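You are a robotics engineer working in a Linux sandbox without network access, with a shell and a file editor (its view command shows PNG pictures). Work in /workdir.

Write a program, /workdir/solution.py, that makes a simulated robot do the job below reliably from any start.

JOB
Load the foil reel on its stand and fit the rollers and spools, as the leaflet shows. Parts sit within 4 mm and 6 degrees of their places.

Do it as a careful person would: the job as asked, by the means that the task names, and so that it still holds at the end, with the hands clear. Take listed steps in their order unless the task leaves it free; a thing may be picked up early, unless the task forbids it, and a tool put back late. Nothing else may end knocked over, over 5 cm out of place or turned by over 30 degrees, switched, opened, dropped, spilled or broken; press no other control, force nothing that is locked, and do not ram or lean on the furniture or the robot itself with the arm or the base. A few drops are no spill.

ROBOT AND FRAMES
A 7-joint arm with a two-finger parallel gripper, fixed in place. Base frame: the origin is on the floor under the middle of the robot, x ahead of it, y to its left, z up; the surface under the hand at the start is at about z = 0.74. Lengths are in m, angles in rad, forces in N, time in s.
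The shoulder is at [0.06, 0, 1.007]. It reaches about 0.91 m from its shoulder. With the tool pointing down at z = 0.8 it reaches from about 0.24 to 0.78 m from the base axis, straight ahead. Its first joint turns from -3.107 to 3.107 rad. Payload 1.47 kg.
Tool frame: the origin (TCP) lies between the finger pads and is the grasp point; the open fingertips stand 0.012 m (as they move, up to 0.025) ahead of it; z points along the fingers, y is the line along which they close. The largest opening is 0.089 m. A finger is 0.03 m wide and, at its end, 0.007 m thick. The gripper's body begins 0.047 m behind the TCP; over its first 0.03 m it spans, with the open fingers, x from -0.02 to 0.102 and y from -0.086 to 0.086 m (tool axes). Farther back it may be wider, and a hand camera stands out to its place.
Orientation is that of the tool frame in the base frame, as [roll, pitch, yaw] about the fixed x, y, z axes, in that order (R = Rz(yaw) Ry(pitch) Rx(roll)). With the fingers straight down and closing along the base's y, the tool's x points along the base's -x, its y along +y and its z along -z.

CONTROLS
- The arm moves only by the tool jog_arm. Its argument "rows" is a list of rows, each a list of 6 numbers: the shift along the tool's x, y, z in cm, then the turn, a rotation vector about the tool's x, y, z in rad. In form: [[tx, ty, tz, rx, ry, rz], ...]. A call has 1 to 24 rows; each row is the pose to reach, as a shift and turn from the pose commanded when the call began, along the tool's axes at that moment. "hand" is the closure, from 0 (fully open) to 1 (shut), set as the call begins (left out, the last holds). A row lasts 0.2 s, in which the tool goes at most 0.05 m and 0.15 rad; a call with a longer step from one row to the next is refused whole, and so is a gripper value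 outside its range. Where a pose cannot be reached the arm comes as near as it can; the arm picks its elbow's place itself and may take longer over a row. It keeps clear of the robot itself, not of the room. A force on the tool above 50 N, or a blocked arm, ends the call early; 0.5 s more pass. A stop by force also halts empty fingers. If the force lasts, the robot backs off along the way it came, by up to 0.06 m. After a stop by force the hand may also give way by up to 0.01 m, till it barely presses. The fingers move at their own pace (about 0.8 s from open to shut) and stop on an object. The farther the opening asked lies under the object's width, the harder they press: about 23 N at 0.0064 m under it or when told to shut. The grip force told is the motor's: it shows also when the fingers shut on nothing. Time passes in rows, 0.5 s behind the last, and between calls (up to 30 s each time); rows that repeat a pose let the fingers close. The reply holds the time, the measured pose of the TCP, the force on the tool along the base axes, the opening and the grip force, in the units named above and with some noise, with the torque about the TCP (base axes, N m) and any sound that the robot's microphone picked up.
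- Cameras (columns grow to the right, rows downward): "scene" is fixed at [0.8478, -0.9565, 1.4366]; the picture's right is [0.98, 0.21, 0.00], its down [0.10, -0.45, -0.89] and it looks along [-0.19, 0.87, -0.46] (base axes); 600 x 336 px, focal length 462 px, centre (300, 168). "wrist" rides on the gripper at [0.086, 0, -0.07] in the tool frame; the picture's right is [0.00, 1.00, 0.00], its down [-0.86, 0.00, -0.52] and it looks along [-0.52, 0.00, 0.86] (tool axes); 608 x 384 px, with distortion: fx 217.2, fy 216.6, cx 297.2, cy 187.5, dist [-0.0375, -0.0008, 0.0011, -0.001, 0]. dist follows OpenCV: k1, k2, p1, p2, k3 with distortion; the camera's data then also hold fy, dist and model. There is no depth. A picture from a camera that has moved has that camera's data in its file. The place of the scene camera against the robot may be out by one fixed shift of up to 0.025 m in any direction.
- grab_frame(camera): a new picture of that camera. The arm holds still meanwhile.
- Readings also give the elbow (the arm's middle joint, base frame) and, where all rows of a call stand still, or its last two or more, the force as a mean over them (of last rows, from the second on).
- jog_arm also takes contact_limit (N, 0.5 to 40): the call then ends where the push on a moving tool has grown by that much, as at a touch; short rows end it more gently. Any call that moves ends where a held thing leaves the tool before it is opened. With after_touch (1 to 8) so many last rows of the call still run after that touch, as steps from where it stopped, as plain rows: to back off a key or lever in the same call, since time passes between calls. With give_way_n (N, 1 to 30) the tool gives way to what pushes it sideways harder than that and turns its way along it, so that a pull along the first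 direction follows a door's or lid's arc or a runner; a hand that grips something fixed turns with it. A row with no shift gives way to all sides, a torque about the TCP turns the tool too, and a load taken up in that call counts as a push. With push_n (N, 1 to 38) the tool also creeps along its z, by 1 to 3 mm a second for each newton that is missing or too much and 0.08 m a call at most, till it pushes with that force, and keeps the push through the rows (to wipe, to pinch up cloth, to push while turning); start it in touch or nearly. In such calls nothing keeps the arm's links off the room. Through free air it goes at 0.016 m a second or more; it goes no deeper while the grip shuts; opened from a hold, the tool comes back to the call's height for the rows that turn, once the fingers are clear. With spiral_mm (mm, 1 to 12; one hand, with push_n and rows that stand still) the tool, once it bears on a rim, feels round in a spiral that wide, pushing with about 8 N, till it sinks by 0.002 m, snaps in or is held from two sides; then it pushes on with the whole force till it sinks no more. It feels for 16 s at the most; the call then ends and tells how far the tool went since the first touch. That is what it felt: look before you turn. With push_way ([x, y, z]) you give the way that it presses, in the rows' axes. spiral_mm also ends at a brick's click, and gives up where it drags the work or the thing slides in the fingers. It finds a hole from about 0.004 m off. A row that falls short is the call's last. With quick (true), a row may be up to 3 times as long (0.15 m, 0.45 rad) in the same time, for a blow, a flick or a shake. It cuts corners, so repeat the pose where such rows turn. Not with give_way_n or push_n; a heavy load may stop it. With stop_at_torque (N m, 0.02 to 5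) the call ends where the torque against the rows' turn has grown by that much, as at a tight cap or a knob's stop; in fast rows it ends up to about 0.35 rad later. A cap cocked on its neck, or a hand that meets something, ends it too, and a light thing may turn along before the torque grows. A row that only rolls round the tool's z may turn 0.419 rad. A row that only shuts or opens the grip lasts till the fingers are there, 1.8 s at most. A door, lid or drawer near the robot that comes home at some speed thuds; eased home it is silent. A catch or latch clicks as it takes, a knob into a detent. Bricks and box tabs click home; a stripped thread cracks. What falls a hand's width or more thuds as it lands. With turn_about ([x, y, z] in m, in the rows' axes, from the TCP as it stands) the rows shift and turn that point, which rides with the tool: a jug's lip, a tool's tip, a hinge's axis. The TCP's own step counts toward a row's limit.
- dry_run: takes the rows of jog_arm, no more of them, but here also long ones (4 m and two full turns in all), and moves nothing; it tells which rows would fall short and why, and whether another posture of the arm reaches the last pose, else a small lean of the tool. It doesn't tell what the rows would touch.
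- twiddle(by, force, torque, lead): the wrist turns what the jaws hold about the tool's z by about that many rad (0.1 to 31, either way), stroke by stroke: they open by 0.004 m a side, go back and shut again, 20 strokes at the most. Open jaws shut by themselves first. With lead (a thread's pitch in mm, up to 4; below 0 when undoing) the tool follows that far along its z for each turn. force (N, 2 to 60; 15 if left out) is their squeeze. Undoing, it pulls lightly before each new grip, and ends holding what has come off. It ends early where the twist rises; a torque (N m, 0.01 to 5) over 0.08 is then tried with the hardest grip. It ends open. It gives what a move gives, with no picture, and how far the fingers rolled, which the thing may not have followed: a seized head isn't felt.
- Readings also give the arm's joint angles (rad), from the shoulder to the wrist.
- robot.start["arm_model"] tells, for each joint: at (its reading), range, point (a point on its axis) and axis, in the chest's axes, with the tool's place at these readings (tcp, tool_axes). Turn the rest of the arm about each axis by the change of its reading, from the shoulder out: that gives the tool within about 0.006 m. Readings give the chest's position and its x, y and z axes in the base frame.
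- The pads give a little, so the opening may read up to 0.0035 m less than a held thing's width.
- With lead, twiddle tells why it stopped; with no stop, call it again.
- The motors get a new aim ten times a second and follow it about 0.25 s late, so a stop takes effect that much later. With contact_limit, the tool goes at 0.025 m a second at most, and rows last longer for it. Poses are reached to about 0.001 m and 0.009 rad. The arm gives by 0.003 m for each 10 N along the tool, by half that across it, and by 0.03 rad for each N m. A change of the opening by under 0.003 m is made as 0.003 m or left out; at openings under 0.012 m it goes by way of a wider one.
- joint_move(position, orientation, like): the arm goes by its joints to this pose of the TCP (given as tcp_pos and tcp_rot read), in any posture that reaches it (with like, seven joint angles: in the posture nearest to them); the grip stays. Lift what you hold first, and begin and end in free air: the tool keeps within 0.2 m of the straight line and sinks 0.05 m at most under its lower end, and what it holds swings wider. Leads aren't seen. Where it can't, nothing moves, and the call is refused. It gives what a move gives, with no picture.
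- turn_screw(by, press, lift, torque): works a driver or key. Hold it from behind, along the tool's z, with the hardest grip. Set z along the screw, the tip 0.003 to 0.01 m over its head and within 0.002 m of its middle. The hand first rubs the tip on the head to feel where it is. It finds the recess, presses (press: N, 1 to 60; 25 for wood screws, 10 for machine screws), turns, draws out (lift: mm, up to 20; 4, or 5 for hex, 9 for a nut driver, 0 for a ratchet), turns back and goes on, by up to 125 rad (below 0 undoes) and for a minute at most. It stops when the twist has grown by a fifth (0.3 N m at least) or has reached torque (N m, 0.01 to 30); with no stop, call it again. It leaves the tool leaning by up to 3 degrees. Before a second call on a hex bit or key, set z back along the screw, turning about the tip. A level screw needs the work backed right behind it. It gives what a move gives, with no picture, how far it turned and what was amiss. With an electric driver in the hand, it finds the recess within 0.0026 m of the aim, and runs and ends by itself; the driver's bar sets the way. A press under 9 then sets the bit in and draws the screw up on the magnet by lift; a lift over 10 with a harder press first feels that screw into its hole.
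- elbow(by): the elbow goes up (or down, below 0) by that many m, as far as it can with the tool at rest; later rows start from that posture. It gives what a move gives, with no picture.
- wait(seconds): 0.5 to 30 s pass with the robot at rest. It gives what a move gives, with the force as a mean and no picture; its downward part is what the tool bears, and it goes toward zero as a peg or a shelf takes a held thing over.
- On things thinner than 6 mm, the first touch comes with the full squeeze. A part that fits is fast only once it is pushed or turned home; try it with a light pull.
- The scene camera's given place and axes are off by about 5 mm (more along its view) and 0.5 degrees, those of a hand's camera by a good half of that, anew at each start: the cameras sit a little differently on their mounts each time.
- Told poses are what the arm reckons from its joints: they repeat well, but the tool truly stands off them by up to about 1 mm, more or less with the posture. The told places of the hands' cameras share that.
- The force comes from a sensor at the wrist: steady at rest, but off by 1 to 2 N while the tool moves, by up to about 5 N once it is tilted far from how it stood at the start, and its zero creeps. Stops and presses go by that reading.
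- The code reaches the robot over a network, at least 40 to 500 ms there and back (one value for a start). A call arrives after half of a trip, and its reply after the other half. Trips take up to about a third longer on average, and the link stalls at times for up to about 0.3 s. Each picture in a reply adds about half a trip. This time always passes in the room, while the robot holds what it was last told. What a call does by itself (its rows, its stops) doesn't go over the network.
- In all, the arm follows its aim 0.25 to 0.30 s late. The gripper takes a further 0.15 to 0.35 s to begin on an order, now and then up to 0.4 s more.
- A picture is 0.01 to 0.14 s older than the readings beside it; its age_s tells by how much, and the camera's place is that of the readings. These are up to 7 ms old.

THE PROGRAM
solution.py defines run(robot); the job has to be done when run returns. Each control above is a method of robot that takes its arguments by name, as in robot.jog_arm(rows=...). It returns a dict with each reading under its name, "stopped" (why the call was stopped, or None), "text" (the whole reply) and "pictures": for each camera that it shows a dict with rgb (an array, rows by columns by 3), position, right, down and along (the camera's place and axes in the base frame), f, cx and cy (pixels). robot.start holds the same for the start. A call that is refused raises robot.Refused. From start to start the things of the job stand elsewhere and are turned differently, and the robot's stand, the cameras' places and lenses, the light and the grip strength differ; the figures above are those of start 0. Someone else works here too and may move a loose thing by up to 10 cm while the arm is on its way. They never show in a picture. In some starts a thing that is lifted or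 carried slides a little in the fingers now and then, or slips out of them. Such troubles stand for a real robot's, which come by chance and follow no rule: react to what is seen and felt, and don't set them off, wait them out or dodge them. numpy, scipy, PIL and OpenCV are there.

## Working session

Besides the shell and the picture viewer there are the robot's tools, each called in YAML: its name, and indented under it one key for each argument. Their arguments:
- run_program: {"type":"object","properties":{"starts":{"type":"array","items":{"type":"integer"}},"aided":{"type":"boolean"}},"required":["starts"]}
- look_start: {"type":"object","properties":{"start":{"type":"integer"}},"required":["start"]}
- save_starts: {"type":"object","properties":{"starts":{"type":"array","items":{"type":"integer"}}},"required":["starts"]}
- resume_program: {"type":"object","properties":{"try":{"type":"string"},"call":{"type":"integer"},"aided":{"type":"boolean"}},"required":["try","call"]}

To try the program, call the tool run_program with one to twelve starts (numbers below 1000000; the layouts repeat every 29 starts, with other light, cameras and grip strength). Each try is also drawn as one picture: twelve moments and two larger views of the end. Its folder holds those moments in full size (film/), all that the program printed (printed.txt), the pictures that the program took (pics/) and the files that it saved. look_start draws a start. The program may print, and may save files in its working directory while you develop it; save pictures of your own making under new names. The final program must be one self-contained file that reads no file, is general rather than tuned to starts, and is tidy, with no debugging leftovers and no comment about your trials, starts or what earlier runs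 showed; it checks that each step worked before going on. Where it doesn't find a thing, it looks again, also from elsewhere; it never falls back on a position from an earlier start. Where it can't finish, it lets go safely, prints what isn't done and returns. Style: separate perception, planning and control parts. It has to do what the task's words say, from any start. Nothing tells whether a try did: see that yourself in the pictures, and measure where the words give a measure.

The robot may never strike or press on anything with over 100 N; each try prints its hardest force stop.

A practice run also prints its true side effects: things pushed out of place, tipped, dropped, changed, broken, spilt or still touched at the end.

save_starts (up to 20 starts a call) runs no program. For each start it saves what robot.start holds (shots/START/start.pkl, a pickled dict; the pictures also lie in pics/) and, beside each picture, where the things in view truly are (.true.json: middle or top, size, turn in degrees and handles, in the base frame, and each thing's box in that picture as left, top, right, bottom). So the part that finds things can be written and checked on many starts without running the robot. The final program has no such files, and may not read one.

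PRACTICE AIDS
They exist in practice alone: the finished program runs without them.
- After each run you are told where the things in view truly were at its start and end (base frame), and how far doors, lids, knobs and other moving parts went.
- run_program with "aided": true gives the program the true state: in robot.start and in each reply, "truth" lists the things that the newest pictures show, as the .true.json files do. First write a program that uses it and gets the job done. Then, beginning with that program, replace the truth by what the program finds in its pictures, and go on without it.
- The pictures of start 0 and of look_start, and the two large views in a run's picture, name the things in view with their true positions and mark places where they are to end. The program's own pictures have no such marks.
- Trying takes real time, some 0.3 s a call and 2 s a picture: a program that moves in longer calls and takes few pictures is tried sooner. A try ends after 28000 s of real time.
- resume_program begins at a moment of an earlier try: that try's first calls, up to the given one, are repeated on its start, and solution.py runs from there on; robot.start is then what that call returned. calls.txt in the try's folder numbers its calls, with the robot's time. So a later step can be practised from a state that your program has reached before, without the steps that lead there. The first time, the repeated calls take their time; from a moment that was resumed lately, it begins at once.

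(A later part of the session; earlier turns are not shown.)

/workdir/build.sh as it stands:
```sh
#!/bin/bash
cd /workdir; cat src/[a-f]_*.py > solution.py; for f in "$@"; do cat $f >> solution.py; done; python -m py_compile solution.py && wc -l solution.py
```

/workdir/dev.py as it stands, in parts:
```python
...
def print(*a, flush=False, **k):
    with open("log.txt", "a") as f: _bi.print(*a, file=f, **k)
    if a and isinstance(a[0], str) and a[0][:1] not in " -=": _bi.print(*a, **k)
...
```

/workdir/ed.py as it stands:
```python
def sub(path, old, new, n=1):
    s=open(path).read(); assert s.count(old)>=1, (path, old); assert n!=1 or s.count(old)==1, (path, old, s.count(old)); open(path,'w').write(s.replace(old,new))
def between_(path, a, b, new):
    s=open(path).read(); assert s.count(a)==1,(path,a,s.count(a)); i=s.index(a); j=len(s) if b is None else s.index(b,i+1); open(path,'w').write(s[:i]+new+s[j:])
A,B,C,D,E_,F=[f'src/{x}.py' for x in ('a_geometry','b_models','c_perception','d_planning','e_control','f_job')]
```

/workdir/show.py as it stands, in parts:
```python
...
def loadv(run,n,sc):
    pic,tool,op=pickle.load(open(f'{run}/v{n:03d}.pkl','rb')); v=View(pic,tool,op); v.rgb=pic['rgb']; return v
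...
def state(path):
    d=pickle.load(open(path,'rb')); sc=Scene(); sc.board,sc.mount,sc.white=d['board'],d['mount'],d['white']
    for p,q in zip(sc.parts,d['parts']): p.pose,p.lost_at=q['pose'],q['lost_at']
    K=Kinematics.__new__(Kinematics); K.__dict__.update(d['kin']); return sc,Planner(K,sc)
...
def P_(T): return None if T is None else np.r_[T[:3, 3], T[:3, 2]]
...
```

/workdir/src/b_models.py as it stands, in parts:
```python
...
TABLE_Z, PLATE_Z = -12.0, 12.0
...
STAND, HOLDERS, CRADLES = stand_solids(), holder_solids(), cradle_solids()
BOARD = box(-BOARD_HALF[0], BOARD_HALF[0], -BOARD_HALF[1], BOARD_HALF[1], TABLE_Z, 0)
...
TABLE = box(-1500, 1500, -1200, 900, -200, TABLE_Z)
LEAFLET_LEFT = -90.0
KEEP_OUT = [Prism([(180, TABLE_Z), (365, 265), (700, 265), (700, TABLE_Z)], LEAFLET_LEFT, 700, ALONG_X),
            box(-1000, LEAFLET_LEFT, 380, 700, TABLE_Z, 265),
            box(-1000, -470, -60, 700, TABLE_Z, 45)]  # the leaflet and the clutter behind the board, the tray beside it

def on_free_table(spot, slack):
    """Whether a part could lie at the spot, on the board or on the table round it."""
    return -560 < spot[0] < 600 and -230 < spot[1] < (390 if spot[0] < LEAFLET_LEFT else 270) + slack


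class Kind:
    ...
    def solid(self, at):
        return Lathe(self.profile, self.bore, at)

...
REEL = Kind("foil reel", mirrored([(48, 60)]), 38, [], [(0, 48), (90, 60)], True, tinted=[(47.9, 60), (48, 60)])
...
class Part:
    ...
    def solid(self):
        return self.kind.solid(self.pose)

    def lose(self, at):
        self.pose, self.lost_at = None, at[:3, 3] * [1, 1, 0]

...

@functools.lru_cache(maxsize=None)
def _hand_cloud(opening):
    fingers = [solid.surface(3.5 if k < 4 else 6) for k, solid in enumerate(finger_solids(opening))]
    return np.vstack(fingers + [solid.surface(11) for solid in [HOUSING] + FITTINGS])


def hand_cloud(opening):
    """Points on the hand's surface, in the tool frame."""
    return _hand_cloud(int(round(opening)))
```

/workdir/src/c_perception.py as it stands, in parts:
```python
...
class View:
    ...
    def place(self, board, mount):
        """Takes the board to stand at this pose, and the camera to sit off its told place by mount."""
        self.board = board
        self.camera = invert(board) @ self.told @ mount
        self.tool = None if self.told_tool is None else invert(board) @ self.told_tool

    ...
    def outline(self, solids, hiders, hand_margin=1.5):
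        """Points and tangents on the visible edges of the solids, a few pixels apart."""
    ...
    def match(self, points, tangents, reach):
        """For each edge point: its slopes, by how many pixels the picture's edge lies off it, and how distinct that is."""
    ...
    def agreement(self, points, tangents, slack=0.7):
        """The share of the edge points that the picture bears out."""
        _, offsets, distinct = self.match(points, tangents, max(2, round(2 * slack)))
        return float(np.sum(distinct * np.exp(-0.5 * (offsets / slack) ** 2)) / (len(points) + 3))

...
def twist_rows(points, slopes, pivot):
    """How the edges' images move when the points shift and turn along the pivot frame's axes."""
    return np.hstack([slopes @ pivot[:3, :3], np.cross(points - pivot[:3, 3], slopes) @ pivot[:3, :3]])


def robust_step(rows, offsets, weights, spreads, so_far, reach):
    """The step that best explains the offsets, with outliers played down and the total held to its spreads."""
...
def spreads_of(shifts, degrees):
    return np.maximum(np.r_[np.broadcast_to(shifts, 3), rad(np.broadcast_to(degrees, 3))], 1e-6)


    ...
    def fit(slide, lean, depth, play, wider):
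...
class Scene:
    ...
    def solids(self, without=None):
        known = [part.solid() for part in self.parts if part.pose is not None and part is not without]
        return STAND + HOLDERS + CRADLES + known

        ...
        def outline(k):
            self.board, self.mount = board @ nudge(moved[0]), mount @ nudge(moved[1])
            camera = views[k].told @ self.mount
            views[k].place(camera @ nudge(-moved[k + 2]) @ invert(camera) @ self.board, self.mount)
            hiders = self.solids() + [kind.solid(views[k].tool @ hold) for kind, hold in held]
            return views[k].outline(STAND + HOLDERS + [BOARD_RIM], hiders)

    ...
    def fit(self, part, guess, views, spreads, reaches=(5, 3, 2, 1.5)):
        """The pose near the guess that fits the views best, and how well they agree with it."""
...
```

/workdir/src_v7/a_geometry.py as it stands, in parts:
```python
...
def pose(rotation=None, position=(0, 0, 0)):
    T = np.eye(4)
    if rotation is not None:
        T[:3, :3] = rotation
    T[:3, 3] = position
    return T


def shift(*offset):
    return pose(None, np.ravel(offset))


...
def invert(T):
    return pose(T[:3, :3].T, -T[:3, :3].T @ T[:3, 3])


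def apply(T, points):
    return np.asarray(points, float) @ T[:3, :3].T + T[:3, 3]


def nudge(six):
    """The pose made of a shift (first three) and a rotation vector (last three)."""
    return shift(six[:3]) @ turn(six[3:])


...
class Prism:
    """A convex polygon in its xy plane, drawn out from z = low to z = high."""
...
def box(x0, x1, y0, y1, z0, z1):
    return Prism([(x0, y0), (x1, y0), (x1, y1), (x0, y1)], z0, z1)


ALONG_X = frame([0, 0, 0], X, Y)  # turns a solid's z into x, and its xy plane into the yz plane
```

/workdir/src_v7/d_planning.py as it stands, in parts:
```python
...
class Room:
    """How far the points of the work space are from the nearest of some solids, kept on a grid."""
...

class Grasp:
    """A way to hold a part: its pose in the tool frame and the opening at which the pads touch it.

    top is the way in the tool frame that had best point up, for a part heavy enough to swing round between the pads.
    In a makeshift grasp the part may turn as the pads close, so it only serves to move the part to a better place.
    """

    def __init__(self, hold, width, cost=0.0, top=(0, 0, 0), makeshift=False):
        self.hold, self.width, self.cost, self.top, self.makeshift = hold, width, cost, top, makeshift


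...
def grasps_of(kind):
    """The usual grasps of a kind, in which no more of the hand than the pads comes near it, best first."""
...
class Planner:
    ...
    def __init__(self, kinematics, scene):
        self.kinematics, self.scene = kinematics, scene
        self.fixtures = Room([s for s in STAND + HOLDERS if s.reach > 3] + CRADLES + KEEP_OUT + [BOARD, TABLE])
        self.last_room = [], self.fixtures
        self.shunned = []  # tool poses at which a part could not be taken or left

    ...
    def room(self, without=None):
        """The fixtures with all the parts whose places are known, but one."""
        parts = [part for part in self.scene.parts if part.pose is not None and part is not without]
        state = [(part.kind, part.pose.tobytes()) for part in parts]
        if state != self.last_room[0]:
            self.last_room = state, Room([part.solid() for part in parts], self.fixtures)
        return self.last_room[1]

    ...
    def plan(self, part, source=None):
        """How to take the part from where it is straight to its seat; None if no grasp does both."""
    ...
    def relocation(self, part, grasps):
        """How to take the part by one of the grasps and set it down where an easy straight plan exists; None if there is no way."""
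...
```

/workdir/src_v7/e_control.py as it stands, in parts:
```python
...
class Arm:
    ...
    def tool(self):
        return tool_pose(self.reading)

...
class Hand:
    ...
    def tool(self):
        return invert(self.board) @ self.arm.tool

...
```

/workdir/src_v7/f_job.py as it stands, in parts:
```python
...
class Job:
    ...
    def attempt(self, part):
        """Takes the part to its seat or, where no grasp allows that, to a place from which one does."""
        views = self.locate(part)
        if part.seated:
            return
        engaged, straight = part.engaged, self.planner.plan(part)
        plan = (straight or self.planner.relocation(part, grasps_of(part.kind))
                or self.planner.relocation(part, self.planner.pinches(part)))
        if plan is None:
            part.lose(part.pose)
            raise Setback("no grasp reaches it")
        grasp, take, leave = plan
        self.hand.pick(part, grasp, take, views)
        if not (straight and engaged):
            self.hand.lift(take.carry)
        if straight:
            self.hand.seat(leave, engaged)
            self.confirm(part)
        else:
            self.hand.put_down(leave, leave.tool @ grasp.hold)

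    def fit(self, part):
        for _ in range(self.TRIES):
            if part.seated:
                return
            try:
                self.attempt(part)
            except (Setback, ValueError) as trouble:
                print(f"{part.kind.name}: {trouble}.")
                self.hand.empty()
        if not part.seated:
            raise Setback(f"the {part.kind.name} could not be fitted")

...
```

```bash
cd /workdir; tail -7 o1.txt; tail -7 o2.txt; diff <(sed 's/ [0-9]*s$//' o1.txt) <(sed 's/ [0-9]*s$//' o2.txt) | grep "start" | sed 's/  */ /g'; echo; grep "X" o2.txt | sed 's/  */ /g' | grep start
```

```text
cork brake disc {'Y': 106, 'n': 1, '.': 1, 'X': 0}
core cone {'Y': 87, 'n': 0, '.': 19, 'X': 0}
brass collar {'Y': 22, 'n': 0, '.': 10, 'X': 26}
lock pin {'Y': 48, 'n': 4, '.': 10, 'X': 3}
guide roller {'Y': 85, 'n': 14, '.': 16, 'X': 5}
foil reel {'Y': 11, 'n': 0, '.': 17, 'X': 0}
edge spool {'Y': 53, 'n': 1, '.': 9, 'X': 11}
cork brake disc {'Y': 106, 'n': 1, '.': 1, 'X': 0}
core cone {'Y': 87, 'n': 0, '.': 19, 'X': 0}
brass collar {'Y': 22, 'n': 0, '.': 10, 'X': 26}
lock pin {'Y': 48, 'n': 4, '.': 8, 'X': 5}
guide roller {'Y': 84, 'n': 14, '.': 16, 'X': 6}
foil reel {'Y': 21, 'n': 0, '.': 7, 'X': 0}
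edge spool {'Y': 54, 'n': 1, '.': 7, 'X': 12}
< 028_start184 416 7 roller [-186. -62. 17. 1. 0. 0.1] 70Y 71Y 73Y 75n 78Y 79Y 80Y 81Y 82Y
> 028_start184 416 7 roller [-186. -62. 17. 1. 0. 0.1] 70Y 71Y 73Y 75n 78Y 79Y 80Y 81X 82Y
< 029_start192 501 9 spool [ 89.7 -72.7 26.6 0. -0. 1. ] 72. 73Y 74. 75Y 76.
> 029_start192 501 9 spool [ 89.7 -72.7 26.6 0. -0. 1. ] 72Y 73Y 74. 75Y 76.
< 029_start193 282 2 reel [-299.8 204.3 44.1 -0. 0.2 1. ] 38. 39Y 40. 41. 42.
> 029_start193 282 2 reel [-299.8 204.3 44.1 -0. 0.2 1. ] 38Y 39Y 40Y 41Y 42.
< 032_start211 310 5 pin [ 64.3 80.2 105.2 0. -0. -1. ] 44X 45. 46. 47.
> 032_start211 310 5 pin [ 64.3 80.2 105.2 0. -0. -1. ] 44X 45. 46X 47.
< 032_start212 215 2 reel [-289.9 146.2 51.7 -0. 0.1 1. ] 31. 32Y 33. 34Y 35.
< 032_start212 244 2 reel [-257.1 91.2 57. -0.1 0.1 1. ] 36. 37. 38Y 40. 41Y 42Y
> 032_start212 215 2 reel [-289.9 146.2 51.7 -0. 0.1 1. ] 31Y 32Y 33Y 34Y 35.
> 032_start212 244 2 reel [-257.1 91.2 57. -0.1 0.1 1. ] 36. 37. 38Y 40Y 41Y 42Y
< 032_start212 561 8 spool [ 55.2 -21.7 24. 1. -0.2 0. ] 95. 96. 99X 102X
> 032_start212 561 8 spool [ 55.2 -21.7 24. 1. -0.2 0. ] 95. 96X 99X 102X
< 032_start214 152 2 reel [-132.3 285. 36.8 0. 0. 1. ] 22. 23. 24. 26. 27Y 28. 29. 30.
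> 032_start214 152 2 reel [-132.3 285. 36.8 0. 0. 1. ] 22Y 23. 24. 26. 27Y 28Y 29Y 30Y
< 032_start214 380 5 pin [ 63.9 80.1 105.2 -0. -0. -1. ] 59. 60. 61. 62.
> 032_start214 380 5 pin [ 63.9 80.1 105.2 -0. -0. -1. ] 59X 60. 61. 62.

028_start180 262 4 collar [52.8 80.1 94.6 1. -0. -0. ] 39X 40X 41X 42X 44X 45. 46X 47X 49X 50. 51X 52X 31s
028_start184 217 4 collar [55. 80.1 94.8 1. 0. -0. ] 32X 33. 34X 35X 37X 38. 39X 40X 42X 43X 44X 45X 38s
028_start184 416 7 roller [-186. -62. 17. 1. 0. 0.1] 70Y 71Y 73Y 75n 78Y 79Y 80Y 81X 82Y 12s
029_start190 251 4 collar [58.1 80.4 94.7 1. 0. -0. ] 38X 39. 40X 41X 11s
029_start191 639 9 spool [206.7 48.8 12.2 0.7 0.7 0. ] 101Y 102Y 103Y 104Y 105X 11s
029_start193 465 5 pin [ 64. 80. 105.4 -0. -0. -1. ] 65X 66. 67X 68. 10s
029_start193 620 9 spool [ 33.4 -140.6 12. 0.9 0.4 -0. ] 90Y 91n 92Y 93X 94X 15s
029_start193 691 9 spool [ 118.8 -127.3 12.1 -0.5 0.8 0. ] 100Y 101Y 102Y 103X 104X 14s
032_start209 856 9 spool [149.2 17.9 12.3 0.5 0.9 0. ] 99Y 100Y 101Y 102X 103Y 13s
032_start210 485 8 spool [243.3 50.3 12.4 0.6 0.8 -0. ] 74Y 75Y 76Y 77Y 78X 10s
032_start211 310 5 pin [ 64.3 80.2 105.2 0. -0. -1. ] 44X 45. 46X 47. 8s
032_start212 488 7 roller [-331. -120.9 11. -1. -0. 0. ] 77X 78Y 86Y 87Y 4s
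032_start212 561 8 spool [ 55.2 -21.7 24. 1. -0.2 0. ] 95. 96X 99X 102X 12s
032_start213 513 7 roller [-30.9 -55.2 39.7 1. -0. 0. ] 80Y 81n 82Y 83n 84X 9s
032_start214 380 5 pin [ 63.9 80.1 105.2 -0. -0. -1. ] 59X 60. 61. 62. 10s
032_start214 441 7 roller [-91. -55. 59.7 -1. -0. -0. ] 69. 70n 71. 74. 79X 80. 81. 82X 18s
032_start214 583 9 spool [127.7 -63.4 12.4 -1. 0.1 0. ] 104Y 105. 106X 107. 108X 14s
032_start216 329 4 collar [66.3 80.3 94.5 1. -0. 0. ] 47X 48. 49X 50X 51. 10s
032_start216 441 6 roller [-201.1 4.4 11. 1. -0.1 0. ] 64X 65Y 66Y 67Y 68Y 8s
```

```bash
cd /workdir; for f in runs/02[89]*/log.txt runs/03[02]*/log.txt; do awk -v f=$f '/FORCED DROP foil|foil reel: it slipped/{if(!w){d=$0}; w=1} w&&/check foil reel at=\[/{print f, d, "->", $0; w=0}' $f; done | sed 's/  */ /g; s/d=\[.*//; s/runs.//; s/.log.txt//' | cut -c1-200; cat t40.py
```

```text
029_start189 FORCED DROP foil reel [-124.41 -126.76 152.94 0.96 0.22 -0.2 ] -> check foil reel at=[-208.6 -79.6 55.75 -0.11 0.09 0.99] 
029_start193 FORCED DROP foil reel [-345.4 119.87 136.14 1. 0. 0. ] -> check foil reel at=[-299.67 204.23 44.39 -0. 0.15 0.99] 
030_start200 foil reel: it slipped out of the fingers. -> check foil reel at=[74. 78.15 71. 0.98 -0.2 0. ] 
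030_start200 foil reel: it slipped out of the fingers. -> check foil reel at=[138.37 110.28 55.17 0.12 0. 0.99] 
030_start202 foil reel: it slipped out of the fingers. -> check foil reel at=[-295.64 188.04 46.38 -0. 0.19 0.98] 
030_start207 foil reel: it slipped out of the fingers. -> check foil reel at=[-347.98 106.24 48.11 0. -0. 1. ] 
032_start212 FORCED DROP foil reel [-345.53 66.11 156.53 1. 0. 0.01] -> check foil reel at=[-289.8 146.58 51.41 -0. 0.12 0.99] 
032_start212 foil reel: it slipped out of the fingers. -> check foil reel at=[-257.08 91.35 56.92 -0.14 0.1 0.99] 
032_start214 FORCED DROP foil reel [-93.75 105.32 234.86 0.99 -0.14 0.09] -> check foil reel at=[-132.51 285.56 36.45 0. 0. 1. ] 
# carry routes of the nominal plans: height and lateral extent of the part's middle
from show import *
import glob
res={}
for i in map(int,sys.argv[1].split(',')):
    st,ts,th=load(i); sc=Scene(); sc.board=ts.board; sc.parts=ts.parts; P=Planner(Kinematics(st),sc); s=f'L{i:2d}'
    for k,p in enumerate(sc.parts):
        if k in eval(sys.argv[2]) and p.pose is not None:
            t=time.time(); r=P.plan(p); tp=time.time()-t
            if r is None: s+=f' | {k} NONE'
            else:
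                g,take,leave=r; p.pose=None; cloud=np.vstack([hand_cloud(max(g.width,19)),apply(g.hold,p.kind.cloud)])
                a,b=P.near(take,take.carry[-1]),P.near(leave,p.lead_in[-1]); t=time.time()
                ro=next(filter(None,(P.route(a,b,Load(cloud,f,g),P.room()) for f in P.floors(p))),None)
                if ro is None: s+=f' | {k} noroute'
                else:
                    C=(invert(sc.board)@P.kinematics.forward(P.sweep(ro[1]))[0]@g.hold)[:,:3,3]
                    s+=f' | {k} y{C[:,1].min():.0f}..{C[:,1].max():.0f} z{C[:,2].max():.0f} {tp:.0f}+{time.time()-t:.0f}s'
        p.pose=p.seat
    print(s,flush=True)
```

```bash
cd /workdir; export OMP_NUM_THREADS=1 OPENBLAS_NUM_THREADS=1; cat tmc.py; cat > t50.py <<'E'
from show import *
def d(r): return r and (round(r[0].cost,1),round(r[0].width),P_(r[1].tool),round(r[1].cost,1),P_(r[2].tool@r[0].hold),round(r[2].cost,1))
for back in (0,40,80,120):
    KEEP_OUT[0]=Prism([(180+back, TABLE_Z), (365+back, 265), (700, 265), (700, TABLE_Z)], LEAFLET_LEFT, 700, ALONG_X)
    sc,pl=state('runs/029_start196/state221.pkl'); part=sc.parts[2]
    part.pose=shift(-32,261,36); print(back,d(pl.plan(part)),d(pl.relocation(part,grasps_of(REEL))))
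E
python t50.py
```

```text
from show import *
# tmc.py seed count part...   random dropped poses
seed,count=int(sys.argv[1]),int(sys.argv[2]); rng=np.random.default_rng(seed); bad=[]
def desc(m): return f"c{m.cost:.1f}"
for k in map(int,sys.argv[3:]):
  for n in range(count):
    i=int(rng.integers(29)); st,ts,th=load(i); sc=Scene(); sc.board=ts.board; sc.parts=ts.parts
    for p in sc.parts[:k]: p.pose=p.seat
    p=sc.parts[k]; src=(p.pose if p.pose is not None else p.seat)[:3,3]; dst=p.seat[:3,3]+(120*X if p.threaded else 0)
    for _ in range(1000):
        tilt,h=p.kind.rests[n%min(len(p.kind.rests),4)]
        xy=(src+rng.random()*(dst-src)+rng.normal(size=3)*60)*[1,1,0]
        if abs(xy[0])>425 or abs(xy[1])>200: continue
        at=shift(xy+h*Z)@turn(rng.uniform(0,6.283)*Z)@turn(rad(tilt)*Y); at=shift(support_height(p.kind,at)*Z)@at
        pts=apply(at,p.kind.cloud)
        if min(s.distance(pts).min() for s in sc.solids(p)+[BOARD] if s.reach>3)>-0.3: break
    p.pose=at; P=Planner(Kinematics(st),sc); t=time.time()
    r=P.plan(p); how='direct'
    if r is None: r=P.relocation(p,grasps_of(p.kind)); how='reloc'
    if r is None: r=P.relocation(p,P.pinches(p)); how='pinch'
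    s=f'{p.kind.name[-6:]}{k} L{i} tilt{tilt} at{at[:3,3].round().astype(int).tolist()} z{at[:3,2].round(1).tolist()} {time.time()-t:.0f}s '
    if r is None: s+='NONE'; pickle.dump((i,k,at),open(f'/tmp/bad_{seed}_{k}_{n}.pkl','wb')); s+=f' bad_{seed}_{k}_{n}'
    else:
        s+=f'{how} G{r[0].cost:.1f} w{r[0].width:.0f} {desc(r[1])} | {desc(r[2])}'
        if how!='direct': s+=f' -> {P_(r[2].tool@r[0].hold).round(1).tolist()}'
    print(s,flush=True)
0 None None
40 (np.float64(0.2), 26, array([-54.32, 223.57,  96.34,  -0.66,   0.31,  -0.68]), np.float64(6.3), array([-32.3,  80.3,  95. ,   1. ,  -0. ,  -0. ]), np.float64(2.9)) (np.float64(0.2), 26, array([-54.32, 223.57,  96.34,  -0.66,   0.31,  -0.68]), np.float64(7.0), array([-344.6,   66.8,   60. ,    1. ,   -0. ,   -0. ]), np.float64(1.4))
80 (np.float64(0.2), 26, array([-54.32, 223.57,  96.34,  -0.66,   0.31,  -0.68]), np.float64(6.3), array([-32.3,  80.3,  95. ,   1. ,  -0. ,  -0. ]), np.float64(2.9)) (np.float64(0.2), 26, array([-54.32, 223.57,  96.34,  -0.66,   0.31,  -0.68]), np.float64(7.0), array([-344.6,   66.8,   60. ,    1. ,   -0. ,   -0. ]), np.float64(1.4))
120 (np.float64(0.2), 26, array([-54.32, 223.57,  96.34,  -0.66,   0.31,  -0.68]), np.float64(6.3), array([-32.3,  80.3,  95. ,   1. ,  -0. ,  -0. ]), np.float64(2.9)) (np.float64(0.2), 26, array([-54.32, 223.57,  96.34,  -0.66,   0.31,  -0.68]), np.float64(7.0), array([-344.6,   66.8,   60. ,    1. ,   -0. ,   -0. ]), np.float64(1.4))
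```

```bash
cd /workdir; export OMP_NUM_THREADS=1 OPENBLAS_NUM_THREADS=1; grep -n "KEEP_OUT\|fixtures\|last_room" src/*.py dev.py show.py; python - <<'E'
from ed import *
between_(B,"LEAFLET_LEFT = -90.0\n","def on_free_table",'''LEAFLET_LEFT, LEAFLET_FOOT = -90.0, 218.0


def keep_out(margin):
    """Where the leaflet, with a margin before it, the clutter behind the board and the tray beside it may stand."""
    foot = LEAFLET_FOOT - margin
    return [Prism([(foot, TABLE_Z), (foot + 185, 265), (700, 265), (700, TABLE_Z)], LEAFLET_LEFT, 700, ALONG_X),
            box(-1000, LEAFLET_LEFT, 380, 700, TABLE_Z, 265), box(-1000, -470, -60, 700, TABLE_Z, 45)]


''')
sub(D,'''class Grasp:
''','''@functools.lru_cache(maxsize=None)
def fixed_room(margin):
    """The room that the fixed things leave, with a margin before the leaflet."""
    return Room([solid for solid in STAND + HOLDERS if solid.reach > 3] + CRADLES + keep_out(margin) + [BOARD, TABLE])


class Grasp:
''')
sub(D,'''        self.fixtures = Room([s for s in STAND + HOLDERS if s.reach > 3] + CRADLES + KEEP_OUT + [BOARD, TABLE])
        self.last_room = [], self.fixtures
''','''        self.cramped = False  # whether a part lies so that the hand has to come close to the leaflet
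        self.last_room = None, None
''')
sub(D,'''        """The fixtures with all the parts whose places are known, but one."""
        parts = [part for part in self.scene.parts if part.pose is not None and part is not without]
        state = [(part.kind, part.pose.tobytes()) for part in parts]
        if state != self.last_room[0]:
            self.last_room = state, Room([part.solid() for part in parts], self.fixtures)
''','''        """The room between the fixed things and all the parts whose places are known, but one."""
        parts = [part for part in self.scene.parts if part.pose is not None and part is not without]
        state = self.cramped, [(part.kind, part.pose.tobytes()) for part in parts]
        if state != self.last_room[0]:
            self.last_room = state, Room([part.solid() for part in parts], fixed_room(0 if self.cramped else 38))
''')
sub(F,'''        if plan is None:
            part.lose(part.pose)
''','''        if plan is None:
            self.planner.cramped = True
            part.lose(part.pose)
''')
sub(F,'''    def fit(self, part):
        for _ in range(self.TRIES):
''','''    def fit(self, part):
        self.planner.cramped = False
        for _ in range(self.TRIES):
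''')
E
cat > t50.py <<'E'
from show import *
def d(r): return r and (round(r[0].cost,1),round(r[0].width),P_(r[1].tool),round(r[1].cost,1),P_(r[2].tool@r[0].hold),round(r[2].cost,1))
sc,pl=state('runs/029_start196/state221.pkl'); part=sc.parts[2]
for pl.cramped in (False,True):
    part.pose=shift(-32,261,36); print(d(pl.plan(part)))
E
python t50.py; ./build.sh dev.py;  echo /workdir/runs/029_start196/state221.pkl > resume.txt
```

```text
src/b_models.py:61:KEEP_OUT = [Prism([(180, TABLE_Z), (365, 265), (700, 265), (700, TABLE_Z)], LEAFLET_LEFT, 700, ALONG_X),
src/d_planning.py:277:        self.fixtures = Room([s for s in STAND + HOLDERS if s.reach > 3] + CRADLES + KEEP_OUT + [BOARD, TABLE])
src/d_planning.py:278:        self.last_room = [], self.fixtures
src/d_planning.py:285:        """The fixtures with all the parts whose places are known, but one."""
src/d_planning.py:288:        if state != self.last_room[0]:
src/d_planning.py:289:            self.last_room = state, Room([part.solid() for part in parts], self.fixtures)
src/d_planning.py:290:        return self.last_room[1]
None
(np.float64(0.2), 26, array([-54.32, 223.57,  96.34,  -0.66,   0.31,  -0.68]), np.float64(6.3), array([-32.3,  80.3,  95. ,   1. ,  -0. ,  -0. ]), np.float64(2.9))
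2413 solution.py
```

resume_program:
  try: "029_start196"
  call: 221

```text
start 196: the program ran to its end; ended at 1265 s after 308 calls; force stops 0; side effects: none; picture: runs/033_start196/film.png
truly, at the start (base frame, m): cork brake disc middle [0.27, 0.364, 0.782], turned 45.0 degrees; core cone middle [0.371, 0.506, 0.806], turned 99.0 degrees; core cone middle [0.661, -0.004, 0.806], turned 171.0 degrees; narrow foil reel middle [0.278, 0.596, 0.812], turned 45.0 degrees; brass collar middle [0.583, 0.053, 0.771], turned 45.0 degrees; lock pin middle [0.687, 0.105, 0.761], turned -63.0 degrees; guide roller middle [0.202, 0.499, 0.763], turned -135.0 degrees; edge spool middle [0.706, 0.267, 0.767], turned -32.0 degrees; guide roller middle [0.156, 0.453, 0.763], turned -135.0 degrees; edge spool middle [0.727, -0.055, 0.767], turned -74.0 degrees; reel stand middle [0.467, 0.325, 0.816], turned -45.0 degrees; reel parts board middle [0.474, 0.304, 0.759], turned -45.0 degrees
truly, at the end (base frame, m): cork brake disc middle [0.452, 0.439, 0.847], turned -135.0 degrees; core cone middle [0.48, 0.411, 0.847], turned 45.0 degrees; core cone middle [0.535, 0.356, 0.847], turned -136.0 degrees; narrow foil reel middle [0.508, 0.383, 0.845], turned -135.0 degrees; brass collar middle [0.566, 0.324, 0.847], turned 45.0 degrees; lock pin middle [0.576, 0.315, 0.857], turned -119.0 degrees; guide roller middle [0.444, 0.319, 0.792], turned 45.0 degrees; edge spool middle [0.426, 0.218, 0.779], turned 63.0 degrees; guide roller middle [0.412, 0.288, 0.792], turned -135.0 degrees; edge spool middle [0.343, 0.3, 0.779], turned 12.0 degrees; reel stand middle [0.467, 0.325, 0.816], turned -45.0 degrees; reel parts board middle [0.474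, 0.304, 0.759], turned -45.0 degrees; reel stand leaflet middle [0.869, 0.423, 0.873], turned -59.0 degrees
foil reel: no grasp reaches it.
All parts are in their places.
```

```bash
cd /workdir; echo /workdir/runs/029_start194/state197.pkl > resume.txt; grep -- "-- call" runs/029_start194/log.txt | head -12
```

```text
-- call 21 t=49: cork brake disc
-- call 46 t=132: cork brake disc
-- call 98 t=257: core cone
-- call 117 t=297: core cone
-- call 148 t=359: core cone
-- call 189 t=464: core cone
-- call 197 t=486: core cone
-- call 204 t=503: core cone
-- call 211 t=519: core cone
-- call 218 t=534: core cone
-- call 225 t=550: core cone
-- call 232 t=566: core cone
```

resume_program:
  try: "029_start194"
  call: 197

```text
start 194: the program ran to its end; ended at 2354 s after 934 calls; force stops 0; side effects: none; picture: runs/034_start194/film.png
truly, at the start (base frame, m): cork brake disc middle [0.27, 0.364, 0.782], turned 45.0 degrees; core cone middle [0.371, 0.506, 0.806], turned 101.0 degrees; core cone middle [0.661, -0.004, 0.806], turned 169.0 degrees; narrow foil reel middle [0.278, 0.596, 0.812], turned 45.0 degrees; brass collar middle [0.583, 0.053, 0.771], turned 45.0 degrees; lock pin middle [0.62, 0.173, 0.761], turned 63.0 degrees; guide roller middle [0.202, 0.499, 0.763], turned -135.0 degrees; edge spool middle [0.806, -0.036, 0.752], turned -138.0 degrees; guide roller middle [0.156, 0.453, 0.763], turned -135.0 degrees; edge spool middle [0.665, 0.194, 0.767], turned -177.0 degrees
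truly, at the end (base frame, m): cork brake disc middle [0.45, 0.441, 0.846], turned -135.0 degrees; core cone middle [0.479, 0.413, 0.846], turned 45.0 degrees; core cone middle [0.534, 0.359, 0.846], turned -135.0 degrees; narrow foil reel middle [0.507, 0.386, 0.845], turned 45.0 degrees; brass collar middle [0.566, 0.328, 0.847], turned 45.0 degrees; lock pin middle [0.575, 0.318, 0.857], turned -134.0 degrees; guide roller middle [0.445, 0.321, 0.792], turned 46.0 degrees; edge spool middle [0.426, 0.22, 0.779], turned -152.0 degrees; guide roller middle [0.413, 0.288, 0.792], turned -135.0 degrees; edge spool middle [0.342, 0.302, 0.779], turned -99.0 degrees; reel stand middle [0.466, 0.327, 0.816], turned -45.0 degrees; reel parts board middle [0.473, 0.304, 0.759], turned -45.0 degrees; reel stand leaflet middle [0.851, 0.363, 0.873], turned -38.0 degrees
core cone: there is no free way there.
core cone: there is no free way there.
core cone: there is no free way there.
edge spool: it is not where it was.
All parts are in their places.
```

```bash
cd /workdir; grep -- "-- call\|^[a-z]\|confirm\|^==" runs/034_start194/log.txt | cut -c1-200 | sed 's/  */ /g'; grep -c insert runs/034_start194/log.txt; grep register runs/034_start194/log.txt | awk 'NR%4==0' | sed 's/  */ /g' | head -24
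```

```text
-- call 197 t=486: core cone
== core cone 2.2s G1.7 w74.6 [ 6.97 0. 14.69 -0.87 0. -0.5 ] take z[ 0.85 -0.26 -0.46] x[ 0.23 -0.6 0.76] c1.8 leave z[-0.5 -0. -0.87] x[-0.87 0. 0.5 ] c0.5
core cone: there is no free way there.
-- call 204 t=505: core cone
== core cone 1.1s G1.7 w74.6 [ 6.97 0. 14.69 -0.87 0. -0.5 ] take z[ 0.85 -0.26 -0.46] x[ 0.23 -0.6 0.76] c3.3 leave z[-0.5 -0. -0.87] x[-0.87 0. 0.5 ] c0.5
core cone: there is no free way there.
-- call 211 t=520: core cone
== core cone 1.3s G1.7 w74.6 [ 6.97 0. 14.69 -0.87 0. -0.5 ] take z[ 0.85 -0.26 -0.46] x[ 0.23 -0.6 0.76] c4.8 leave z[-0.5 -0. -0.87] x[-0.87 0. 0.5 ] c0.5
core cone: there is no free way there.
-- call 219 t=537: core cone
== core cone 0.8s NONE
== core cone 6.9s G1.2 w36.0 [-32.5 0. 14.26 -1. 0. 0. ] take z[ 0.42 -0.18 -0.89] x[ 0.63 -0.65 0.43] c0.3 leave z[ 0. -0. -1.] x[-1. -0. -0.] c0.3
-- call 266 t=661: core cone
== core cone 0.8s NONE
== core cone 4.8s G1.9 w36.0 [35.63 0. 24.36 0.97 0. 0.26] take z[-0.41 0.21 -0.89] x[ 0.89 -0.13 -0.44] c0.6 leave z[ 0.26 0. -0.97] x[0.97 0. 0.26] c0.1
-- call 301 t=735: core cone
== core cone 0.6s G1.3 w74.6 [15.05 0. 10.66 -1. 0. 0. ] take z[-0. 0. -1.] x[-1. 0. 0.] c0.0 leave z[ 0. -0. -1.] x[-1. -0. -0.] c0.0
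 confirm errors=[0.18 0.11 0.15] seated=True
-- call 334 t=828: foil reel
== foil reel 0.6s G0.2 w26.1 [ 28.03 -57.62 37.88 -0.68 0.27 -0.68] take z[-0.68 0.73 0.06] x[-0.68 -0.66 0.31] c1.2 leave z[-0.68 0.73 0.06] x[-0.68 -0.66 0.31] c2.5
 confirm errors=[0.17 1.91 0.14] seated=True
-- call 376 t=930: core cone
== core cone 1.0s G1.2 w36.0 [-32.5 0. 17.76 -1. 0. 0. ] take z[ 0. -0. -1.] x[ 1. -0.02 0. ] c0.2 leave z[-0. 0. -1.] x[ 1. 0. -0.] c0.2
 confirm errors=[-0.95 1.61 3.35] seated=True
-- call 411 t=1011: brass collar
== brass collar 2.8s G0.7 w38.0 [ 7. 0. 17.58 -1. 0. 0. ] take z[-0.01 0. -1. ] x[-1. 0.02 0.01] c0.0 leave z[ 0. -0. -1.] x[-1. -0. -0.] c1.2
 confirm errors=[-1.2 0.98 0.23] seated=True
-- call 767 t=1660: lock pin
== lock pin 1.0s G0.7 w18.0 [-25.75 0. 18.5 -1. 0. 0. ] take z[-0. -0. -1.] x[ 0.95 0.32 -0.01] c0.9 leave z[-0.98 0.17 -0. ] x[-0. 0. 1.] c1.0
 confirm errors=[-1.18 2.5 0.34] seated=True
-- call 953 t=1988: guide roller
== guide roller 1.4s G2.0 w22.0 [ 0. 0. 22.46 -1. 0. 0. ] take z[-0. -0. -1.] x[-1. -0. 0.] c0.2 leave z[ 0. 0.64 -0.77] x[-1. 0. -0.] c1.0
 confirm errors=[1.07 0.24 0.69] seated=True
-- call 987 t=2056: guide roller
== guide roller 0.6s G2.0 w22.0 [ 0. 0. 22.46 1. 0. 0. ] take z[ 0.01 -0. -1. ] x[ 1. -0.01 0.01] c0.2 leave z[ 0. 0. -1.] x[1. 0. 0.] c0.2
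 confirm errors=[1.16 0.27 1.52] seated=True
-- call 1024 t=2121: edge spool
== edge spool 0.8s NONE
== edge spool 0.4s NONE
== edge spool 3.0s G3.0 w24.9M [-12.11 1.46 34.24 0.35 0.1 0.93] take z[-0.19 0.92 -0.35] x[-0.59 0.18 0.79] c2.1 leave z[-0.21 0.29 -0.93] x[ 0.75 -0.56 -0.35] c0.5
edge spool: it is not where it was.
-- call 1037 t=2162: edge spool
== edge spool 0.4s G1.6 w25.8 [ 0. 0. 14.86 -0. 0. -1. ] take z[ 0.01 0. -1. ] x[1. 0.03 0.01] c0.1 leave z[-0. -0. -1.] x[ 0.17 0.98 -0. ] c0.1
 confirm errors=[1.24 1.19 1.09] seated=True
-- call 1080 t=2259: edge spool
== edge spool 0.3s G2.0 w25.8 [-7. 0. 18.36 -0.97 0. 0.26] take z[ 0.26 -0.01 -0.97] x[-0.96 0.05 -0.26] c1.5 leave z[-0.74 0.62 -0.26] x[-0.2 0.17 0.97] c1.3
 confirm errors=[0.36 0.39 0.24] seated=True
182
 register d=[-0.54 -0.56 -0.68 -0.05 -0.07 -0.02]
 register d=[-0.24 -0.6 -0.48 -0.05 -0.02 0.02]
 register d=[-0.11 0.14 0. -0.06 -0.03 -0. ]
 register d=[-0.33 -0.2 -0.29 0.03 -0.07 -0. ]
 register d=[-0.15 -0.09 -0.09 0.02 -0.03 0.01]
 register d=[-0.35 -0.25 -0.35 0.03 -0.03 -0. ]
 register d=[-0.01 -0.24 -0.35 -0.01 -0.04 0.06]
 register d=[-0.1 0.01 -0.4 -0.04 -0.07 -0.01]
 register d=[ 1.15 -0.14 -0.14 0.05 0.1 0.01]
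 register d=[-0.36 -0.12 -0.62 -0.03 -0.1 0.08]
 register d=[ 0.18 1.14 1.47 -0.05 0.08 -0.27]
 register d=[ 0.71 0.43 0.57 -0.03 0.27 -0.13]
 register d=[-1.6 -0.92 0.1 0.14 -0.23 -0.19]
 register d=[ 0.78 0.58 0.23 -0.01 0.15 -0.2 ]
 register d=[-0.43 0.31 -0.59 -0.07 -0.12 0.01]
 register d=[-0.26 0.69 -0.43 -0.06 -0.11 -0.07]
 register d=[ 0.15 0.41 1.03 0.01 0.04 -0.14]
```

```bash
cd /workdir; sed -n '/-- call 334/,/-- call 767/p' runs/034_start194/log.txt | grep -v "check\|trace\|swing" | cut -c1-130 | sed 's/  */ /g; s/the force on the tool changed by as much as was ask//' | head -75
```

```text
-- call 334 t=828: foil reel
 view 51 t=837
 register d=[-0.15 -0.09 -0.09 0.02 -0.03 0.01]
== foil reel 0.6s G0.2 w26.1 [ 28.03 -57.62 37.88 -0.68 0.27 -0.68] take z[-0.68 0.73 0.06] x[-0.68 -0.66 0.31] c1.2 leave
 opening 42.1 -> 42.2 F=0.1
 view 52 t=855
 register d=[-0.01 0.01 -0. 0. -0. -0. ]
 opening 0.0 -> 24.0 F=26.5
 gripped opening=24.0 force=[ 2.8 -0.5 0.2] q=[0.84 0.61 0.06 2.23 2.48 1.37 2.04]
 view 53 t=886
 register d=[ 0.01 -0.01 0. 0. 0. 0. ]
 fit_held loose=0.7
 held d=[-0.09 -0.81 0.37 -0.29 -1.49 -0.29] agree=0.53 t=1.31
 view 54 t=889
 register d=[-0.3 -0.05 -0.18 0.03 -0.03 -0.04]
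 fit_held loose=0.68
 held d=[ 0.35 0.7 -0.55 -0.03 -0.02 0.02] agree=0.55 t=1.3
 view 55 t=898
 register d=[-0.35 -0.25 -0.35 0.03 -0.03 -0. ]
 fit_held loose=0.72
 held d=[ 0. -0.33 0.49 -0.07 -0.09 0.03] agree=0.4 t=1.38
 insert left=43.72 free=True push=[ 0.28 -0.14 0.1 ] beside=[ 0. 0.33 -0.29]
 insert left=30.01 free=True push=[-0.28 0.57 -0.4 ] beside=[ 0. -0.52 0.32]
 insert left=14.94 free=True push=[ 0.28 0.14 -0.6 ] beside=[ 0. -0.01 -0.47]
 insert left=8.37 free=True push=[-0. 0.71 -0.8 ] beside=[ 0. -0.22 -0.06]
 insert left=0.31 free=True push=[ 5.52 -0.29 0.3 ] beside=[ 0. -0.35 0.55]
 opening 32.1 -> 32.3 F=0.0
 view 56 t=930
 register d=[-0.61 -0.51 -0.07 -0.02 -0.18 0.03]
 confirm errors=[0.17 1.91 0.14] seated=True
-- call 376 t=930: core cone
 view 57 t=942
 register d=[-0.12 0.43 -0.79 -0.05 -0.09 -0.02]
== core cone 1.0s G1.2 w36.0 [-32.5 0. 17.76 -1. 0. 0. ] take z[ 0. -0. -1.] x[ 1. -0.02 0. ] c0.2 leave z[-0.
 opening 52.0 -> 52.5 F=0.0
 view 58 t=954
 register d=[-0.54 0.07 -0.15 0.01 -0.06 0.01]
 opening 0.0 -> 35.8 F=26.7
 gripped opening=35.8 force=[-0.3 0.2 0.5] q=[-0.04 0.66 -0.01 1.52 0. 0.95 0.76]
 view 59 t=973
 register d=[-0.01 -0.24 -0.35 -0.01 -0.04 0.06]
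 fit_held firm=0.55 loose=0.55 slide=[0.21 0.18 0.39]
 held d=[ 0.23 -0.17 1.84 0. 2.75 -0.1 ] agree=0.55 t=0.11
 view 60 t=974
 register d=[ 0.04 -0.14 -0.26 -0.05 0.01 0.1 ]
 fit_held firm=0.53 loose=0.55 slide=[0.17 0.27 0.59]
 held d=[-0.01 0.35 -0.03 -0.01 0.08 -0.15] agree=0.55 t=0.1
 insert left=106.91 free=True push=[ 0.42 0.57 -0.3 ] beside=[ 0. -0.54 -0.41]
 insert left=93.26 free=True push=[ 0.64 0.21 -0.7 ] beside=[ 0. -0.19 0.39]
 insert left=79.9 free=True push=[ 1.42 -1.56 0.7 ] beside=[ 0. 0.3 -0.1]
 insert left=35.7 free=True push=[ 3.32 0.21 -0.3 ] beside=[ 0. -0.37 0.01]
 insert left=6.57 free=True push=[ 1.91 0.07 -1. ] beside=[0. 0.18 0.02]
 insert left=-2.48 free=True push=[4.24 1.98 3.5 ] beside=[0. 1.58 2.92]
 opening 45.0 -> 44.8 F=0.1
 view 61 t=1011
 register d=[-0.9 -1.15 -0.18 0.22 -0.12 -0.05]
 confirm errors=[-0.95 1.61 3.35] seated=True
-- call 411 t=1011: brass collar
 view 62 t=1020
 register d=[ 0.54 -0.54 -0.83 -0.05 0.04 0.02]
== brass collar 2.8s G0.7 w38.0 [ 7. 0. 17.58 -1. 0. 0. ] take z[-0.01 0. -1. ] x[-1. 0.02 0.01] c0.0 leave z[
 opening 54.0 -> 54.1 F=0.0
 view 63 t=1032
 register d=[-0.1 0.01 -0.4 -0.04 -0.07 -0.01]
 opening 0.0 -> 36.8 F=26.2
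 gripped opening=36.8 force=[-0.3 -0.1 0.4] q=[ 0.06 0.45 0.03 1.99 -0.02 0.7 -2.24]
 view 64 t=1049
 register d=[ 0.47 -0.2 -0.07 0.01 0.04 -0.02]
 fit_held firm=0.17 loose=0.77 slide=[5.62 0.1 6.48]
 held d=[-0.2 -0.13 8.56 0. 0.11 -0.18] agree=0.14 t=3.53
 view 65 t=1054
 register d=[ 0.34 -0.02 -0.05 -0.01 -0.01 -0.02]
 fit_held firm=0.76 loose=0.76 slide=[0.04 0.05 0.09]
 held d=[ 0.02 0.04 0.02 0. 0.05 -0.08] agree=0.76 t=0.12
 insert left=34.21 free=True push=[ 0.57 -0.28 0.3 ] beside=[ 0. 0.16 -0.16]
```

```bash
cd /workdir; export OMP_NUM_THREADS=1 OPENBLAS_NUM_THREADS=1; cat > t51.py <<'E'
# stand-only fit per view: x, y, yaw
from show import *
import glob,re
def stand_fit(sc,v,reaches=(7,5,3,2,1.5)):
    v.place(sc.board,sc.mount); hiders=sc.solids()
    P,T=v.outline(STAND,hiders); moved=np.zeros(6); pivot=shift(-20,10,0)
    ag0=v.agreement(P,T)
    for reach in reaches:
        M=pivot@nudge(moved)@invert(pivot); p,t=apply(M,P),T@M[:3,:3].T
        sl,off,di=v.match(p,t,reach)
        moved+=robust_step(twist_rows(p,sl,pivot),off,di,spreads_of((4,4,.5),(.1,.1,1.5)),moved,reach)
    M=pivot@nudge(moved)@invert(pivot)
    return len(P),ag0,v.agreement(apply(M,P),T@M[:3,:3].T),np.r_[moved[:3],np.degrees(moved[5])]
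if __name__=='__main__':
  run=sys.argv[1]; L=open(run+'/log.txt').read().split('-- call ')[1:]
  for blk in L:
    call=int(blk.split()[0]); sc,pl=state(f'{run}/state{call:03d}.pkl'); print(blk.split('\n')[0])
    for n in re.findall(r'  view (\d+)',blk):
        r=stand_fit(sc,loadv(run,int(n),sc))
        if r[0]>40: print('  ',n,r[0],round(r[1],2),round(r[2],2),r[3])
E
python t51.py runs/034_start194 | tail -62
```

```text
   40 289 0.4 0.64 [-0.94 -0.36  0.01  0.07]
   41 166 0.27 0.3 [-0.7   1.   -0.02 -0.08]
266 t=661: core cone
   42 239 0.37 0.56 [-0.66  0.45  0.08 -0.28]
   43 963 0.63 0.66 [ 0.24  0.33 -0.   -0.02]
   44 1015 0.44 0.67 [ 0.71  0.69 -0.54 -0.07]
   45 249 0.49 0.52 [0.33 0.1  0.12 0.  ]
   46 213 0.58 0.68 [-0.08  0.61 -0.21 -0.04]
301 t=735: core cone
   47 275 0.42 0.51 [-0.9   0.19  0.05 -0.34]
   48 442 0.67 0.7 [ 0.22  0.15 -0.25 -0.01]
   49 406 0.34 0.6 [ 0.45 -0.6   0.07  0.07]
   50 1114 0.56 0.6 [ 0.19  0.19 -0.16  0.02]
334 t=828: foil reel
   53 220 0.06 0.07 [ 0.85 -0.85  0.03 -0.11]
   54 215 0.06 0.09 [ 0.66  0.59 -0.03 -0.11]
   55 330 0.19 0.26 [-0.46  0.24 -0.07 -1.01]
   56 338 0.25 0.56 [ 0.22 -0.08 -0.34 -0.51]
376 t=930: core cone
   58 113 0.8 0.86 [-0.5   0.44  0.11 -0.15]
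   59 360 0.3 0.39 [-0.76  0.63 -0.01  0.06]
   60 394 0.37 0.42 [-0.53  0.5   0.05  0.12]
   61 874 0.26 0.7 [-1.54  1.94 -0.08  0.44]
411 t=1011: brass collar
   64 649 0.31 0.76 [-0.94  1.52 -0.23  0.49]
   65 632 0.34 0.66 [-0.74  1.81 -0.35  0.42]
   66 633 0.17 0.75 [-1.42  1.31 -0.32  0.51]
   67 635 0.13 0.75 [-1.82  1.09 -0.32  0.43]
   68 467 0.22 0.7 [-2.19  0.86 -0.31  0.43]
767 t=1660: lock pin
   69 64 0.27 0.37 [-0.17  1.52 -0.    0.56]
   70 771 0.47 0.71 [-2.15  1.13 -0.15  0.48]
   71 216 0.35 0.63 [-2.52  0.96  0.22  0.42]
   72 524 0.29 0.75 [-1.6   1.46 -0.83  0.18]
   73 504 0.26 0.74 [-1.96  1.63 -0.75  0.19]
   74 513 0.26 0.73 [-1.69  1.54 -0.77  0.18]
   75 715 0.24 0.72 [-1.95  1.83 -0.78  0.21]
953 t=1988: guide roller
   76 66 0.06 0.49 [-3.31  0.28 -0.01  0.29]
   77 128 0.45 0.68 [-1.21  1.51 -0.05  0.07]
   78 1070 0.1 0.56 [-2.34  0.97  0.37  0.47]
   79 1132 0.16 0.6 [-2.26  0.87  0.52  0.47]
987 t=2056: guide roller
   80 158 0.17 0.64 [-0.91  2.95  0.16  0.35]
   82 782 0.1 0.5 [-2.47  1.24  0.1   0.46]
   83 750 0.13 0.62 [-2.54  1.3  -0.21  0.47]
1024 t=2121: edge spool
   85 581 0.42 0.65 [-2.18  0.42  0.25  0.45]
   86 825 0.33 0.73 [-1.87  0.53 -1.    0.35]
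1037 t=2162: edge spool
   87 771 0.39 0.73 [-1.56  0.99  0.21  0.41]
   88 732 0.43 0.73 [-2.14  1.1  -0.6   0.41]
   89 212 0.31 0.58 [-1.39  0.03  0.31  0.67]
   91 102 0.32 0.5 [-1.99  0.23  0.06  1.14]
   92 822 0.15 0.65 [-2.33  1.5   0.35  0.44]
   93 826 0.18 0.58 [-2.35  1.17  0.29  0.46]
1080 t=2259: edge spool
   97 751 0.48 0.65 [-1.52  0.84 -0.85  0.24]
   98 926 0.44 0.64 [-1.82  1.1  -1.09  0.31]
   99 752 0.5 0.68 [-1.29  1.18 -0.61  0.3 ]
   100 936 0.15 0.67 [-2.52  1.51  0.16  0.57]
   101 751 0.31 0.74 [-1.59  1.6   0.24  0.36]
```

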